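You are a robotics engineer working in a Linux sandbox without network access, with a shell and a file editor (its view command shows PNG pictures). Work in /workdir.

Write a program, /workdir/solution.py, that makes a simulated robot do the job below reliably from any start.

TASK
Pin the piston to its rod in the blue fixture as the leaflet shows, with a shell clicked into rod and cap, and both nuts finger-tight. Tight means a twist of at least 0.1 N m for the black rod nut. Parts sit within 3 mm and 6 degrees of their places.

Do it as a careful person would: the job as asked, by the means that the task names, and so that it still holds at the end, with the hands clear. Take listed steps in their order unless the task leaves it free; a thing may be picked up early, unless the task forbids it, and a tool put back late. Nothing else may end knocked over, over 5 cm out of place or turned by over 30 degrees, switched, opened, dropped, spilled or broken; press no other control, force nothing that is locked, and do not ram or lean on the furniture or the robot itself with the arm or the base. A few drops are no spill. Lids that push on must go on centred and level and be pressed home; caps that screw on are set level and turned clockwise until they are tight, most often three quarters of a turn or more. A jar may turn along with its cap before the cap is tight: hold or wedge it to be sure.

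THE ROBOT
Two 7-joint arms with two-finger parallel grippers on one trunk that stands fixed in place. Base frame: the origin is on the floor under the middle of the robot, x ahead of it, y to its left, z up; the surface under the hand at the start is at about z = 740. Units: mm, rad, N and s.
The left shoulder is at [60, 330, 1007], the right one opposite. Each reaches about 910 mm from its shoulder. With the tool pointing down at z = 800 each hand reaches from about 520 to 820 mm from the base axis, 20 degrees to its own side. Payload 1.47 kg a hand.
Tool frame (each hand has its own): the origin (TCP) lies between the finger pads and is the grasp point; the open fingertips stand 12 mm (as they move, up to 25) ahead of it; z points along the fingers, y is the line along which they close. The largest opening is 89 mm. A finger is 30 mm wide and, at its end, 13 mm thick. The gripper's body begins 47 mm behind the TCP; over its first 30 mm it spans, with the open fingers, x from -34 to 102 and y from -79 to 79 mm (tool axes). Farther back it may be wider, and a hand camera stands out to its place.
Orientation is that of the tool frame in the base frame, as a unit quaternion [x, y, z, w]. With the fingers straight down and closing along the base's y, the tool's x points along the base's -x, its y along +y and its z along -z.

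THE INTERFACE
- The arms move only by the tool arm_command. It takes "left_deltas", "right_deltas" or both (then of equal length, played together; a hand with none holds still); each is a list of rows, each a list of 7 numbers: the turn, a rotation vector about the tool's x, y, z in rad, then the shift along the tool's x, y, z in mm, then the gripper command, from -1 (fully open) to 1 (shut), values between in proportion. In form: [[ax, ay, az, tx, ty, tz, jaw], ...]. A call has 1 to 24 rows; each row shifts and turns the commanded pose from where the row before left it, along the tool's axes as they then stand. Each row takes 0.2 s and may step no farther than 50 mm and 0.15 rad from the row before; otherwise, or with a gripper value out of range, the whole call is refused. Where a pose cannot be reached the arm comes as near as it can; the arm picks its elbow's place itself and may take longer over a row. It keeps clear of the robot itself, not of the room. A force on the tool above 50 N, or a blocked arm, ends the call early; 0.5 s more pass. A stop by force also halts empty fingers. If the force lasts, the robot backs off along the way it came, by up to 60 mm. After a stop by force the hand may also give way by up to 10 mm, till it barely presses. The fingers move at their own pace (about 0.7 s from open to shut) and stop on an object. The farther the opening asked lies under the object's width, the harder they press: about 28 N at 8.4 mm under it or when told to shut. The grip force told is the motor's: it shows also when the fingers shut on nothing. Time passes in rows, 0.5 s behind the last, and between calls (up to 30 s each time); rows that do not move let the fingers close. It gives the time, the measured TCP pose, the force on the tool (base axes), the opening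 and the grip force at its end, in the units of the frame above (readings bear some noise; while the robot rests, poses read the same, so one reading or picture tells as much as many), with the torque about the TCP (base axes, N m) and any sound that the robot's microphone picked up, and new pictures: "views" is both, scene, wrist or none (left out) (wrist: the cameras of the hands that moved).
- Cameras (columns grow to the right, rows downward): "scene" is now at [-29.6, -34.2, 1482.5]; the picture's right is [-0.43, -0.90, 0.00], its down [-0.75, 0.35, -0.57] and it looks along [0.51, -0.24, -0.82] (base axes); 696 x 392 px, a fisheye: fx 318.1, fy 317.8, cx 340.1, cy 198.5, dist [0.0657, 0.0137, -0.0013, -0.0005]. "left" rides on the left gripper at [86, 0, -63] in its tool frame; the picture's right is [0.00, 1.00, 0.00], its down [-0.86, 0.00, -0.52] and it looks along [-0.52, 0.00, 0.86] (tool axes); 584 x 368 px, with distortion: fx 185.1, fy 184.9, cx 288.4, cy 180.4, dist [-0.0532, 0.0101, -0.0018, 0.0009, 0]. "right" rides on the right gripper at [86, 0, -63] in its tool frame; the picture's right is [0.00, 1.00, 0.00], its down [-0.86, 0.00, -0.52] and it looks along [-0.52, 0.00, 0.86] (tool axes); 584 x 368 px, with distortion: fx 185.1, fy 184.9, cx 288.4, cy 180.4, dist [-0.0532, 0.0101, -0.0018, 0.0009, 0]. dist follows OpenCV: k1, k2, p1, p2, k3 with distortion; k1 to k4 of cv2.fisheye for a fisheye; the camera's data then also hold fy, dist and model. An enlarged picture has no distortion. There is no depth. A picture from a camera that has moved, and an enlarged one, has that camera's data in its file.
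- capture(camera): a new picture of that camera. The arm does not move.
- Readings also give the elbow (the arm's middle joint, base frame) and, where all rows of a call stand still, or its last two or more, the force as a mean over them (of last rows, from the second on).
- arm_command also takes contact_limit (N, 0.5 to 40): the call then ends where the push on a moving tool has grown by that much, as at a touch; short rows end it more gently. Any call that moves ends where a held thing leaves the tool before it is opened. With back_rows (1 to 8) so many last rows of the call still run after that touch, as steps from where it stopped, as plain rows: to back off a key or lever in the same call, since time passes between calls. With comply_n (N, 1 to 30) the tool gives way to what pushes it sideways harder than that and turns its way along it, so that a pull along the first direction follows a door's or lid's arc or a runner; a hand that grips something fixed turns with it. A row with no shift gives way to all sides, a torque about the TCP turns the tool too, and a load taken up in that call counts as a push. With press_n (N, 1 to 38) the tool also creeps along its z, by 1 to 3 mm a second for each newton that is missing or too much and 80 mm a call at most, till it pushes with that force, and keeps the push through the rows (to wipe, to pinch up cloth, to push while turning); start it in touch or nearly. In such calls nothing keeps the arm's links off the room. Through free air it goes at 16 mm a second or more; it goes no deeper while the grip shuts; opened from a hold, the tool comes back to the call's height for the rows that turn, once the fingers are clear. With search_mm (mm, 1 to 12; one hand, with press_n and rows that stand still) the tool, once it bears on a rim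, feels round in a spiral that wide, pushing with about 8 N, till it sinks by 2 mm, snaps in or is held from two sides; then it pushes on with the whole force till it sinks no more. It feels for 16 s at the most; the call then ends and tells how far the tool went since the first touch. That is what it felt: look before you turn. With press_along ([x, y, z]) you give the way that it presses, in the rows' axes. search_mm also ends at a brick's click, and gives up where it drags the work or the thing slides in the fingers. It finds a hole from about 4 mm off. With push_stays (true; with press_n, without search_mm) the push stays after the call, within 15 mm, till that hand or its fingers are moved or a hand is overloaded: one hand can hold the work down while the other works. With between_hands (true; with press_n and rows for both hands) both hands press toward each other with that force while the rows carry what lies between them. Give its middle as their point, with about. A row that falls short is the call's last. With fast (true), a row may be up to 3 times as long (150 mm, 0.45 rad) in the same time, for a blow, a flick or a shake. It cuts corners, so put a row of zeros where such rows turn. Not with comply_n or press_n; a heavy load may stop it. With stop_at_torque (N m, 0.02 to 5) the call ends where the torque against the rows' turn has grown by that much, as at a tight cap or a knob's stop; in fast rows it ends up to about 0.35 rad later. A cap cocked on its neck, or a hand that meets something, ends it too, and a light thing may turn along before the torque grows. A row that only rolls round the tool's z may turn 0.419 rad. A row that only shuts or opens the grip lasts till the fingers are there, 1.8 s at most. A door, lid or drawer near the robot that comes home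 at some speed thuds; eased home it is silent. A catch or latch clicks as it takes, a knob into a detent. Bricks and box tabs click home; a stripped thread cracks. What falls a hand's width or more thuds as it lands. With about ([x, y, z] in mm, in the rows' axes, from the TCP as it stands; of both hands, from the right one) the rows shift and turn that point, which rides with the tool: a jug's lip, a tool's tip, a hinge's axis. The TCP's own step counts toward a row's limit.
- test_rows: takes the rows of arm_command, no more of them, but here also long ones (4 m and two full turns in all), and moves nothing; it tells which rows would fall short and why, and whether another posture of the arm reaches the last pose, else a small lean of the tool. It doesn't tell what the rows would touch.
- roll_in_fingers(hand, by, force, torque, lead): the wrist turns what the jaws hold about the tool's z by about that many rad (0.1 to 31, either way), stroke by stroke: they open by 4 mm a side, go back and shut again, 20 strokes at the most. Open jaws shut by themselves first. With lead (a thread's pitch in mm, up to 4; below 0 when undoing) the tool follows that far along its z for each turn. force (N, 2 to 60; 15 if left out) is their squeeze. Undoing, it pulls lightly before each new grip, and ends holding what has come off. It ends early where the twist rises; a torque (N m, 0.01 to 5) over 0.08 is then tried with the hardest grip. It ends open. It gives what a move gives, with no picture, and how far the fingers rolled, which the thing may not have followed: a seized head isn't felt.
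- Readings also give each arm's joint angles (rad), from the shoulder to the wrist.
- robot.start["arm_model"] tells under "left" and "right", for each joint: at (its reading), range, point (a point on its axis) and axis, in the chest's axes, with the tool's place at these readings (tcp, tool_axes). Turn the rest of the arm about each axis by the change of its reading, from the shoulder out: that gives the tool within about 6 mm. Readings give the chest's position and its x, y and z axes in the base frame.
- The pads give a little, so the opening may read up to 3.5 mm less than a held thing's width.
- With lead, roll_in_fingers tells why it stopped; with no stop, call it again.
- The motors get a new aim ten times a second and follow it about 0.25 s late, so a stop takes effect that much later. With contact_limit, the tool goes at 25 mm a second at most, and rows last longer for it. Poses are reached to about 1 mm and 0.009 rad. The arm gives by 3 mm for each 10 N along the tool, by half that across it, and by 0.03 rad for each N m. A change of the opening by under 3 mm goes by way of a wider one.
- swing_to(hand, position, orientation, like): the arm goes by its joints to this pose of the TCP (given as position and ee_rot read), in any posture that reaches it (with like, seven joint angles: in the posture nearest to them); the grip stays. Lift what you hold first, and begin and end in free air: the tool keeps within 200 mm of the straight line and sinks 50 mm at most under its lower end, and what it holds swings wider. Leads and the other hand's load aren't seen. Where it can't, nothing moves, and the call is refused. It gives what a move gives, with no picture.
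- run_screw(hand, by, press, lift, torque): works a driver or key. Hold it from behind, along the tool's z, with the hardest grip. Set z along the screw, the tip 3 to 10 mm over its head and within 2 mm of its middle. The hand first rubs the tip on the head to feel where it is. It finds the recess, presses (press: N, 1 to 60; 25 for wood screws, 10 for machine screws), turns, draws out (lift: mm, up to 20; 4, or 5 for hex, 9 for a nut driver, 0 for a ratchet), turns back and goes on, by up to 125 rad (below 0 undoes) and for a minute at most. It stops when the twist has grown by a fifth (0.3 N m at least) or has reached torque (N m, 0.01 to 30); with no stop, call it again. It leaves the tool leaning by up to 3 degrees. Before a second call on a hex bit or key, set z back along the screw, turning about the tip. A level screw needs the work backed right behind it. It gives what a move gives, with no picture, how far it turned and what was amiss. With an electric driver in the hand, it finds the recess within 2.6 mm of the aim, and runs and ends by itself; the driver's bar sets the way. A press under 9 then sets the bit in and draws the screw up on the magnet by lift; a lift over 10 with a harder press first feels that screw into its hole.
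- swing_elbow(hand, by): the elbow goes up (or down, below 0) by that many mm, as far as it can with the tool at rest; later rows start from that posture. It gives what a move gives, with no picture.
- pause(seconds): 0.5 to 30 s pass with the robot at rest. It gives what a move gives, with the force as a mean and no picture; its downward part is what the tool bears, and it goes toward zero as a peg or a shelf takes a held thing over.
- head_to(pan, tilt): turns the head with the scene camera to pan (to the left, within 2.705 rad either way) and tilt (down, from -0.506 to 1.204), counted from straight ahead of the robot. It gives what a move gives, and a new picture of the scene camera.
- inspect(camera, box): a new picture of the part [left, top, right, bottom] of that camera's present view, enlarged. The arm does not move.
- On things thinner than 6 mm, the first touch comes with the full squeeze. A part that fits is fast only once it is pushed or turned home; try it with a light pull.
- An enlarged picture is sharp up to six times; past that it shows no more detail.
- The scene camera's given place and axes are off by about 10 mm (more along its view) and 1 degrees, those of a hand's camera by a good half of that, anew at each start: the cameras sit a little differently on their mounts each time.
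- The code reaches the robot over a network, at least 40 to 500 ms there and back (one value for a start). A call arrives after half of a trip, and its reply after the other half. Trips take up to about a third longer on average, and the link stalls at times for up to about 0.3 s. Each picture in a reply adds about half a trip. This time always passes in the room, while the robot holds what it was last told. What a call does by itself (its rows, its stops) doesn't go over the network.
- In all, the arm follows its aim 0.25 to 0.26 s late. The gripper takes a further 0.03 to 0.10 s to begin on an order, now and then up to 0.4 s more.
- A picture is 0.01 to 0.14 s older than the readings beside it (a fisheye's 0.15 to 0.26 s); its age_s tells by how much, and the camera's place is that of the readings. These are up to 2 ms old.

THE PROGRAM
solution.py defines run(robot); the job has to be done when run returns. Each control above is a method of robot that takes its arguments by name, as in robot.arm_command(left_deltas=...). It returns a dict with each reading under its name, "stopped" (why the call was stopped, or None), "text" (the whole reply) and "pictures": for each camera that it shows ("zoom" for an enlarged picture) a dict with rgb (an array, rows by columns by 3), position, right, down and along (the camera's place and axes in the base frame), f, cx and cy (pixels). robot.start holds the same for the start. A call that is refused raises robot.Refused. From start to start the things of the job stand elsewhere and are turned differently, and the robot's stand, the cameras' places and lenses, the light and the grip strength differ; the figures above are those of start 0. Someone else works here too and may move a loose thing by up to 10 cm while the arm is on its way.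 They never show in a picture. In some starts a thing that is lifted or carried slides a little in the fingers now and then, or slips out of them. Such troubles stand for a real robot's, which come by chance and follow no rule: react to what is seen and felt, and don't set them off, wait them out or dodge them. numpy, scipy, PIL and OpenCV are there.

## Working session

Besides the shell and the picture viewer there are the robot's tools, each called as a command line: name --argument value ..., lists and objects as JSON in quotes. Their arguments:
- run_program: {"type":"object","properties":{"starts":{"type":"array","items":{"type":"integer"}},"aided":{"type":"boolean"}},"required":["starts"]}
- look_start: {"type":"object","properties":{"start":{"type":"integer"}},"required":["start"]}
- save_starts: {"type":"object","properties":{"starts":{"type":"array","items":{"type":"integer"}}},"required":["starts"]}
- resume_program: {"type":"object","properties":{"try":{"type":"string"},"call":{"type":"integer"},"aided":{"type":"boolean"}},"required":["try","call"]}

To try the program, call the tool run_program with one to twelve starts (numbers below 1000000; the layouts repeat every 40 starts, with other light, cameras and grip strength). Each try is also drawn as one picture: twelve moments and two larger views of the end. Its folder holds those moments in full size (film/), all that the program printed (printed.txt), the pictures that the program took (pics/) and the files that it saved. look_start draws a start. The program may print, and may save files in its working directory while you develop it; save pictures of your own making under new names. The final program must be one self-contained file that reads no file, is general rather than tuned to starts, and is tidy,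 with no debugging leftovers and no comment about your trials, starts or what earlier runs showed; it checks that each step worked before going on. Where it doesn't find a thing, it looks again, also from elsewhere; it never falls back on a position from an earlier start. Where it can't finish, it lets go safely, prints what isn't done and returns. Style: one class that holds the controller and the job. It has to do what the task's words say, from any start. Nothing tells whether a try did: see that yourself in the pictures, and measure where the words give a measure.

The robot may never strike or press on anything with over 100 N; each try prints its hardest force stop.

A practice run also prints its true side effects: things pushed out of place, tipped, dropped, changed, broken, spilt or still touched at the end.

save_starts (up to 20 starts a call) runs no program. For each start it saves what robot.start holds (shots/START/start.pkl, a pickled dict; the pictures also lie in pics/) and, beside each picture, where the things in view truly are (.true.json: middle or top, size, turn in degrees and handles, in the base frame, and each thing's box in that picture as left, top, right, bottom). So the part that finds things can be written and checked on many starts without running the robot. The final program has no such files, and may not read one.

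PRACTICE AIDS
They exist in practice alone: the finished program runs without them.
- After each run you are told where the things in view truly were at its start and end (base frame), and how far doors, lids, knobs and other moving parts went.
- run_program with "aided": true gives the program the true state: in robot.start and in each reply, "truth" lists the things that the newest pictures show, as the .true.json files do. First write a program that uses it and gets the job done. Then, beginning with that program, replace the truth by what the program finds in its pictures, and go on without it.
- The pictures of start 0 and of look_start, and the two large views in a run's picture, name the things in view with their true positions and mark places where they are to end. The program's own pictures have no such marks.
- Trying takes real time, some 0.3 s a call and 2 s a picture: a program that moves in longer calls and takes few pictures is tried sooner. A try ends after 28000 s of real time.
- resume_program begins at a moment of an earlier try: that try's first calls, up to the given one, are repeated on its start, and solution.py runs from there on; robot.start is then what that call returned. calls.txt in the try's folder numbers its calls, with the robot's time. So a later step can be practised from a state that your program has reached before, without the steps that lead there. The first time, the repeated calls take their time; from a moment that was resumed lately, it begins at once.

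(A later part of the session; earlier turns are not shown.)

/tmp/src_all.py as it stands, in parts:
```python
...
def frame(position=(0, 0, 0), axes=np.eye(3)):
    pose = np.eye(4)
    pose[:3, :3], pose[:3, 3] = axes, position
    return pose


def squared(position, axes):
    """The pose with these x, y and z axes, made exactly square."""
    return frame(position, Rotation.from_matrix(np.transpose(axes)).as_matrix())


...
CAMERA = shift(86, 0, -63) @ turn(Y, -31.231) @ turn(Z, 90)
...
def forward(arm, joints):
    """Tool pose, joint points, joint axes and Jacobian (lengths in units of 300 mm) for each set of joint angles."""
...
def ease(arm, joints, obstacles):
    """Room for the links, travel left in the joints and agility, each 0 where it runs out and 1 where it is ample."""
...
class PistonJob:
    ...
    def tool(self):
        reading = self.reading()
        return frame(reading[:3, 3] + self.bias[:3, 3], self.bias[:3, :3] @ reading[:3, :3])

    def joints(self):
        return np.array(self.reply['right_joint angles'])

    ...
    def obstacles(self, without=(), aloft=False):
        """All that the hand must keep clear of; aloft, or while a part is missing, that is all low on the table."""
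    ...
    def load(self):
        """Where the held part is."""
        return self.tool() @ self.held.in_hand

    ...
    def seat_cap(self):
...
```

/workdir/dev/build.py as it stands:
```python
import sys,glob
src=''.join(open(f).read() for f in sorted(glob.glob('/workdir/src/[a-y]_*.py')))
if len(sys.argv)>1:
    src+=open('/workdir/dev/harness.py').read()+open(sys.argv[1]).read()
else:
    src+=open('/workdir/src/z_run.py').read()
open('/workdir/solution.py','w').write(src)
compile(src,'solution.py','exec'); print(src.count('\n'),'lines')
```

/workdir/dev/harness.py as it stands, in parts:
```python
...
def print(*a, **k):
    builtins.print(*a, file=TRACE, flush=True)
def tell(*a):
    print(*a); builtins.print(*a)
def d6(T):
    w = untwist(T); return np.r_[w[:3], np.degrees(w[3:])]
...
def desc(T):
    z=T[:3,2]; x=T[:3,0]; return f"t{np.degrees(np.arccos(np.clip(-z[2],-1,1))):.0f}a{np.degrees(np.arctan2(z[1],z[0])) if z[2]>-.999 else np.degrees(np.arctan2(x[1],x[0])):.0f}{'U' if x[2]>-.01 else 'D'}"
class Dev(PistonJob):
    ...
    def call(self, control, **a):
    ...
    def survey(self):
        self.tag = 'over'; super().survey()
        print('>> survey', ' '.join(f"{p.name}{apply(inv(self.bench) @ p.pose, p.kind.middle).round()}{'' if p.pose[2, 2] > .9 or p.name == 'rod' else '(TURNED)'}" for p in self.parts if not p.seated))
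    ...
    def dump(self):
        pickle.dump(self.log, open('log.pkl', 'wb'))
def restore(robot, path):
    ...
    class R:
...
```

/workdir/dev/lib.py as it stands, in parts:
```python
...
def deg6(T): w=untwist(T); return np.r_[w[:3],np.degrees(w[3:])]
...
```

View /tmp/o.png

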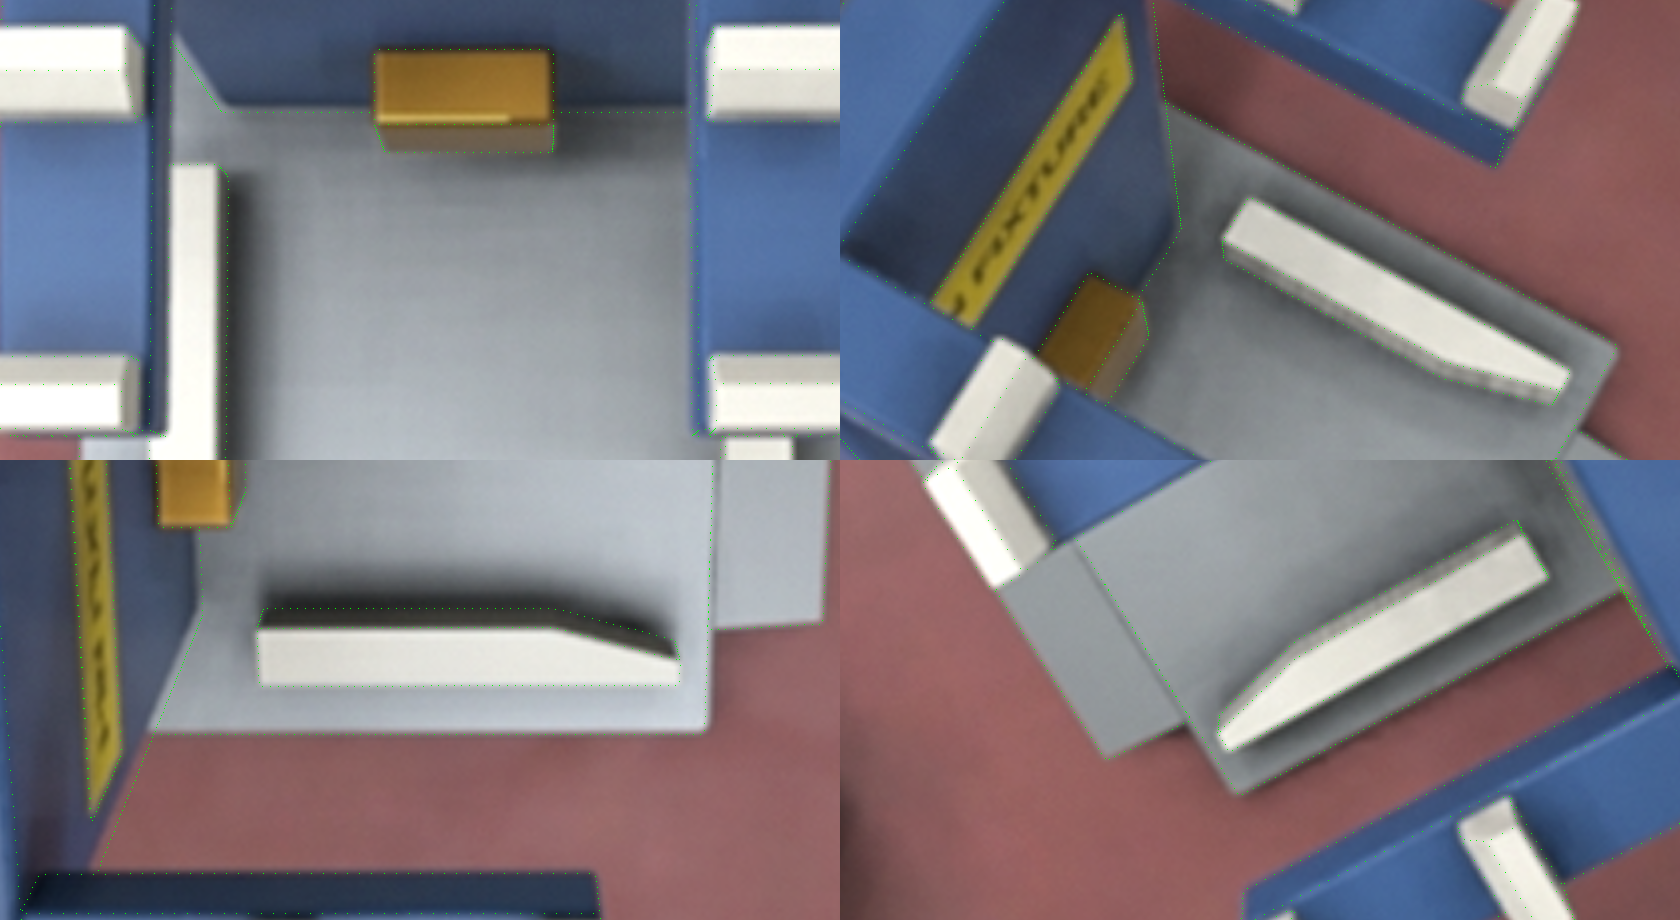

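```bash
cd /workdir && cat > dev/t_ref.py <<'EOF'
def run(robot):
    j = restore(robot, '016_start3/state_cap')
    old = j.swing
    def swing(target, joints):
        try: old(target, joints)
        except RuntimeError:
            q0 = j.joints(); T0 = j.tool()
            tr = np.linspace(q0, joints, 9); P = forward(j.arm, tr)[0]
            print('model err', d6(inv(P[0]) @ T0)); print('track', (P[:, :3, 3] - j.bench[:3, 3]).round(), [desc(p) for p in P], ease(j.arm, tr, j.obstacles()))
            for k in (8, 6, 4, 2, 1):
                for like in (True, False):
                    try:
                        a = dict(like=tr[k].tolist()) if like else {}
                        j.call('swing_to', hand='right', position=P[k][:3, 3].tolist(), orientation=Rotation.from_matrix(P[k][:3, :3]).as_quat().tolist(), **a); print('ok', k, like); raise KeyError
                    except RuntimeError: pass
            raise
    j.swing = swing
    try:
        j.survey(); j.seat_cap()
    except Exception as e:
        print(traceback.format_exc()); tell(repr(e))
    j.dump()
EOF
sed -i "s/if control == 'swing_to': extra = .*/if control == 'swing_to': extra = f\"dq {abs(self.joints() - a.get('like', 0)).max():.2f} q {self.joints()}\"/" dev/harness.py; python3 dev/build.py dev/t_ref.py
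```

```text
1618 lines
```

resume_program --try "016_start3" --call 206 --aided true

```text
start 3: the program ran to its end; ended at 395 s after 26 calls; force stops 0; side effects: pr cap is still touched; picture: runs/017_start3/film.png
truly, at the start (base frame, mm): piston middle [457.0, -323.0, 765.0], turned 52.0 degrees; connecting rod middle [572.0, -133.0, 750.0], turned -118.0 degrees; piston pin middle [460.0, -422.0, 767.0], turned -90.0 degrees; rod cap middle [441.0, -211.0, 754.0], turned -98.0 degrees; bearing shell middle [380.0, -156.0, 750.0], turned -108.0 degrees; bearing shell middle [381.0, -273.0, 750.0], turned -95.0 degrees; black rod nut middle [330.0, -258.0, 745.0], turned -8.0 degrees; black rod nut middle [371.0, -393.0, 745.0], turned 122.0 degrees; air line plug middle [350.0, -22.0, 746.0], turned 90.0 degrees; air line plug middle [390.0, -22.0, 746.0], turned 90.0 degrees; air line plug middle [430.0, -22.0, 746.0], turned 90.0 degrees; air line plug middle [470.0, -22.0, 746.0], turned 90.0 degrees; air line plug middle [510.0, -22.0, 746.0], turned 90.0 degrees
truly, at the end (base frame, mm): piston middle [599.0, -322.0, 769.0], turned 96.0 degrees; connecting rod middle [542.0, -279.0, 781.0], turned 67.0 degrees; piston pin middle [556.0, -425.0, 749.0], turned 50.0 degrees; rod cap middle [464.0, -279.0, 827.0], turned -22.0 degrees; bearing shell middle [465.0, -275.0, 828.0], turned -22.0 degrees; bearing shell middle [517.0, -325.0, 750.0], turned -15.0 degrees; black rod nut middle [330.0, -258.0, 745.0], turned -8.0 degrees; black rod nut middle [371.0, -393.0, 745.0], turned 122.0 degrees; air line plug middle [470.0, -22.0, 746.0], turned 90.0 degrees; air line plug middle [430.0, -22.0, 746.0], turned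 90.0 degrees; air line plug middle [510.0, -22.0, 746.0], turned 90.0 degrees; air line plug middle [390.0, -22.0, 746.0], turned 90.0 degrees; air line plug middle [350.0, -22.0, 746.0], turned 90.0 degrees; piston and rod leaflet middle [828.0, -312.0, 953.0], turned -90.0 degrees; valve bridge middle [465.0, 480.0, 748.0], turned -86.0 degrees; valve bridge middle [465.0, 530.0, 748.0], turned -94.0 degrees
KeyError()
```

```bash
cd /workdir && sed -n '/plan cap/,/Traceback/p' runs/017_start3/trace.txt | grep -v 'inspect\|glide\|contact_l' | cut -c1-330 | tail -50
```

```text
>> plan cap cost 14.7  t59a-8U -> LAY[-154.98   69.48   10.    -69.21   69.32   69.21] 3.9s
  [217] t373 arm_c n1  at [ -93.19 -108.9   348.36] F[ 0.4  0.1 -0.1] M[ 0.02 -0.03  0.01] gap 88.8  stops so far: 1
  [218] t378 swing n0  at [-225.4   120.94   76.97] F[ 0.2  0.1 -0.5] M[-0.01 -0.03  0.  ] gap 88.8 dq 0.08 q [ 0.18 -0.2   0.59  2.97 -2.04  0.76  2.85] stops so far: 1
  [219] t379 arm_c n1  at [-225.1   120.34   57.67] F[ 0.2  0.6 -0.1] M[ 0.02 -0.02  0.02] gap 88.8  stops so far: 1
>> see cap share 0.90 n582 change [-0.14  0.21 -0.07  0.03 -0.15 -0.31] at [-156.88  111.2    27.87    0.7     0.68  171.81] [([-156.4, 112.1, 14.0], -98.0, 0)]
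  [221] t381 arm_c n2  at [-207.77  117.21   46.67] F[-0.8  0.3 -0.5] M[ 0.03 -0.01  0.03] gap 88.8  stops so far: 1
  [222] t382 arm_c n1  at [-202.77  118.6    44.67] F[-0.5 -0.1 -0.7] M[ 0.   -0.02  0.02] gap 88.8  stops so far: 1
  [223] t382 arm_c n1  at [-199.67  117.19   42.57] F[ 0.3  0.3 -0.3] M[ 0.03 -0.01  0.01] gap 88.8  stops so far: 1
  [226] t388 arm_c n1  at [-169.98  113.15   25.37] F[ 0.  -0.8  0.1] M[0.02 0.   0.  ] gap 79.9  stops so far: 1
  [227] t389 arm_c n3  at [-169.28  112.84   64.47] F[-0.3 -0.4 -2.6] M[-0.01  0.05  0.01] gap 79.9  stops so far: 1
  [228] t390 arm_c n2  at [-169.91   95.44   89.37] F[ 0.9 -0.4 -1.7] M[ 0.04 -0.01 -0.01] gap 79.9  stops so far: 1
   REFUSED swing_to swing_to was refused: it found no way there; nothing moved {'position': [443.674, -239.456, 829.681], 'like': [0.546, 0.149, -0.086, 2.315, -0.548, 1.003, -0.736], 'orientation': [0.684, 0.682, -0.184, 0.183]} from [ 0.05 -0.14  0.46  2.87 -2.28  0.7   2.83] [ 428.7 -226.   829.9]
model err [-0.66  0.67 -0.66  0.09  0.16 -0.12]
track [[-169.   96.   90.]
 [-149.   87.  100.]
 [-136.   76.  107.]
 [-128.   65.  109.]
 [-127.   57.  108.]
 [-130.   53.  104.]
 [-137.   55.   99.]
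 [-146.   65.   94.]
 [-155.   82.   89.]] ['t59a-8U', 't59a-17U', 't58a-26U', 't55a-35U', 't51a-44U', 't47a-54D', 't41a-65D', 't36a-76D', 't30a-90D'] [[1.52 1.83 2.05 2.06 2.1  2.16 2.24 2.28 2.27]
 [0.23 0.54 0.69 0.84 1.   1.15 1.3  1.46 1.61]
 [1.43 1.52 1.63 1.77 1.95 2.17 2.36 2.47 2.47]]
   REFUSED swing_to swing_to was refused: it found no way there; nothing moved {'position': [442.462, -240.111, 829.175], 'orientation': [0.683, 0.683, -0.184, 0.184], 'like': [0.546, 0.149, -0.086, 2.315, -0.548, 1.003, -0.736]} from [ 0.05 -0.14  0.46  2.87 -2.28  0.7   2.83] [ 428.7 -226.   829.9]
   REFUSED swing_to swing_to was refused: it found no way there; nothing moved {'position': [442.462, -240.111, 829.175], 'orientation': [0.683, 0.683, -0.184, 0.184]} from [ 0.05 -0.14  0.46  2.87 -2.28  0.7   2.83] [ 428.7 -226.   829.9]
  [229] t395 swing n0  at [-137.78   55.09   98.37] F[ 0.1  0.2 -2.8] M[0.06 0.03 0.  ] gap 79.9 dq 0.04 q [ 0.38  0.08  0.09  2.45 -0.98  0.93  0.16] stops so far: 1
ok 6 True
Traceback (most recent call last):
```

```bash
cd /workdir && python3 - <<'EOF'
exec(open('/workdir/dev/lib.py').read())
for d in ('016_start3','013_start17'):
    L=pickle.load(open(f'runs/{d}/log.pkl','rb')); last=None
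    for l in L:
        p=l['pic']; T=squared(p['position'],[p[a] for a in ('right','down','along')])@inv(CAMERA); R=l['reading']
        if l['tag']=='over' and last=='over': continue
        last=l['tag']
        print(l['n'],l['tag'],T[:3,3]-R[:3,3],deg6(frame((0,0,0),T[:3,:3]@R[:3,:3].T))[3:],p.get('age_s'))
print(p.keys())
EOF
cat runs/016_start3/pics/083_zoom.json | head -c 900
```

```text
4 fix [-0.76 -0.1  -1.05] [-0.07 -0.03  0.04] 0.022
6 fix [-0.92 -0.83 -1.04] [-0.12 -0.04 -0.02] 0.034
8 fix [-1.15 -1.01 -1.17] [-0.19 -0.09  0.06] 0.021
10 fix [-0.74 -0.01 -1.16] [ 0.06 -0.02  0.02] 0.015
12 fix [-0.54 -0.33 -1.51] [-0.08 -0.11  0.07] 0.017
15 fingers [-0.62 -0.37 -0.91] [-0.01 -0.16  0.09] 0.02
17 fingers [-0.52 -0.37 -1.01] [-0.02 -0.16  0.09] 0.037
20 over [-0.25 -0.17 -1.33] [-0.07 -0.08 -0.02] 0.016
28 see piston [-0.79 -0.35 -1.08] [-0.13 -0.1  -0.  ] 0.047
37 hand piston [-1.19  0.12 -1.52] [ 0.02 -0.04  0.07] 0.034
47 see piston [-0.61 -0.02  0.24] [-0.05 -0.1   0.03] 0.021
49 over [-0.27 -0.41 -1.31] [-0.09  0.07 -0.01] 0.036
55 see rod [-0.92 -0.15 -1.15] [ 0.03  0.02 -0.02] 0.03
67 hand rod [-1.05 -0.64 -1.69] [ 0.39 -0.1  -0.1 ] 0.016
75 see rod [-0.78  0.   -1.63] [-0.07  0.16 -0.02] 0.026
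78 over [-0.67 -0.16 -1.05] [-0.03 -0.14  0.05] 0.034
84 see pin [-0.64  0.29 -1.07] [ 0.01 -0.16 -0.06] 0.029
98 hand pin [-1.63 -0.23 -1.41] [-0.02  0.12  0.05] 0.026
117 over [-0.63 -0.17 -1.1 ] [-0.09  0.02 -0.  ] 0.04
128 see shell [-0.66 -0.15 -0.81] [ 0.04  0.02 -0.01] 0.022
137 hand shell [-0.91 -0.33 -1.54] [-0.06 -0.09  0.  ] 0.022
149 see shell [-0.58  0.32 -1.46] [0.06 0.09 0.03] 0.022
151 over [-0.5  -0.31 -0.98] [-0.   -0.03  0.1 ] 0.021
162 see shell [-0.85 -0.68 -1.17] [-0.09  0.02 -0.03] 0.03
171 hand shell [-1.03 -0.18 -1.26] [-0.15  0.02  0.12] 0.03
179 over [-0.13 -0.31  0.06] [ 0.01 -0.09 -0.02] 0.033
185 see shell [-0.63 -0.35 -1.13] [-0.08 -0.07 -0.02] 0.019
194 hand shell [-1.04 -0.15 -0.9 ] [ 0.03 -0.06 -0.07] 0.036
206 see shell [-0.64 -0.13 -1.28] [-0.01  0.02  0.09] 0.032
208 over [-0.45 -0.17 -1.34] [-0.14 -0.12  0.15] 0.047
220 see cap [-1.12 -0.4  -1.06] [-0.11 -0.08  0.03] 0.021
55 over [ 0.91  1.13 -1.17] [ 0.17 -0.1  -0.11] 0.042
61 see rod [ 0.52  1.35 -1.04] [ 0.15 -0.19 -0.13] 0.031
69 hand rod [ 1.17  1.31 -0.67] [ 0.18 -0.14 -0.09] 0.031
71 hand rod [ 0.87  1.   -1.77] [ 0.17 -0.02 -0.09] 0.041
73 hand rod [ 0.87  1.01 -1.77] [ 0.17 -0.02 -0.09] 0.051
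75 hand rod [ 0.87  1.01 -1.67] [ 0.17 -0.02 -0.09] 0.054
77 hand rod [ 0.87  1.   -1.77] [ 0.17 -0.02 -0.09] 0.042
79 hand rod [ 0.87  1.   -1.77] [ 0.17 -0.02 -0.09] 0.043
dict_keys(['position', 'right', 'down', 'along', 'f', 'cx', 'cy', 'age_s'])
{"position": [453.4, -322.6, 871.2], "right": [-0.0034, 1.0, 0.0003], "down": [-0.2847, -0.0013, 0.9586], "along": [0.9586, 0.0032, 0.2847], "f": 177.4, "cx": 300.5, "cy": 181.9, "age_s": 0.016}
```

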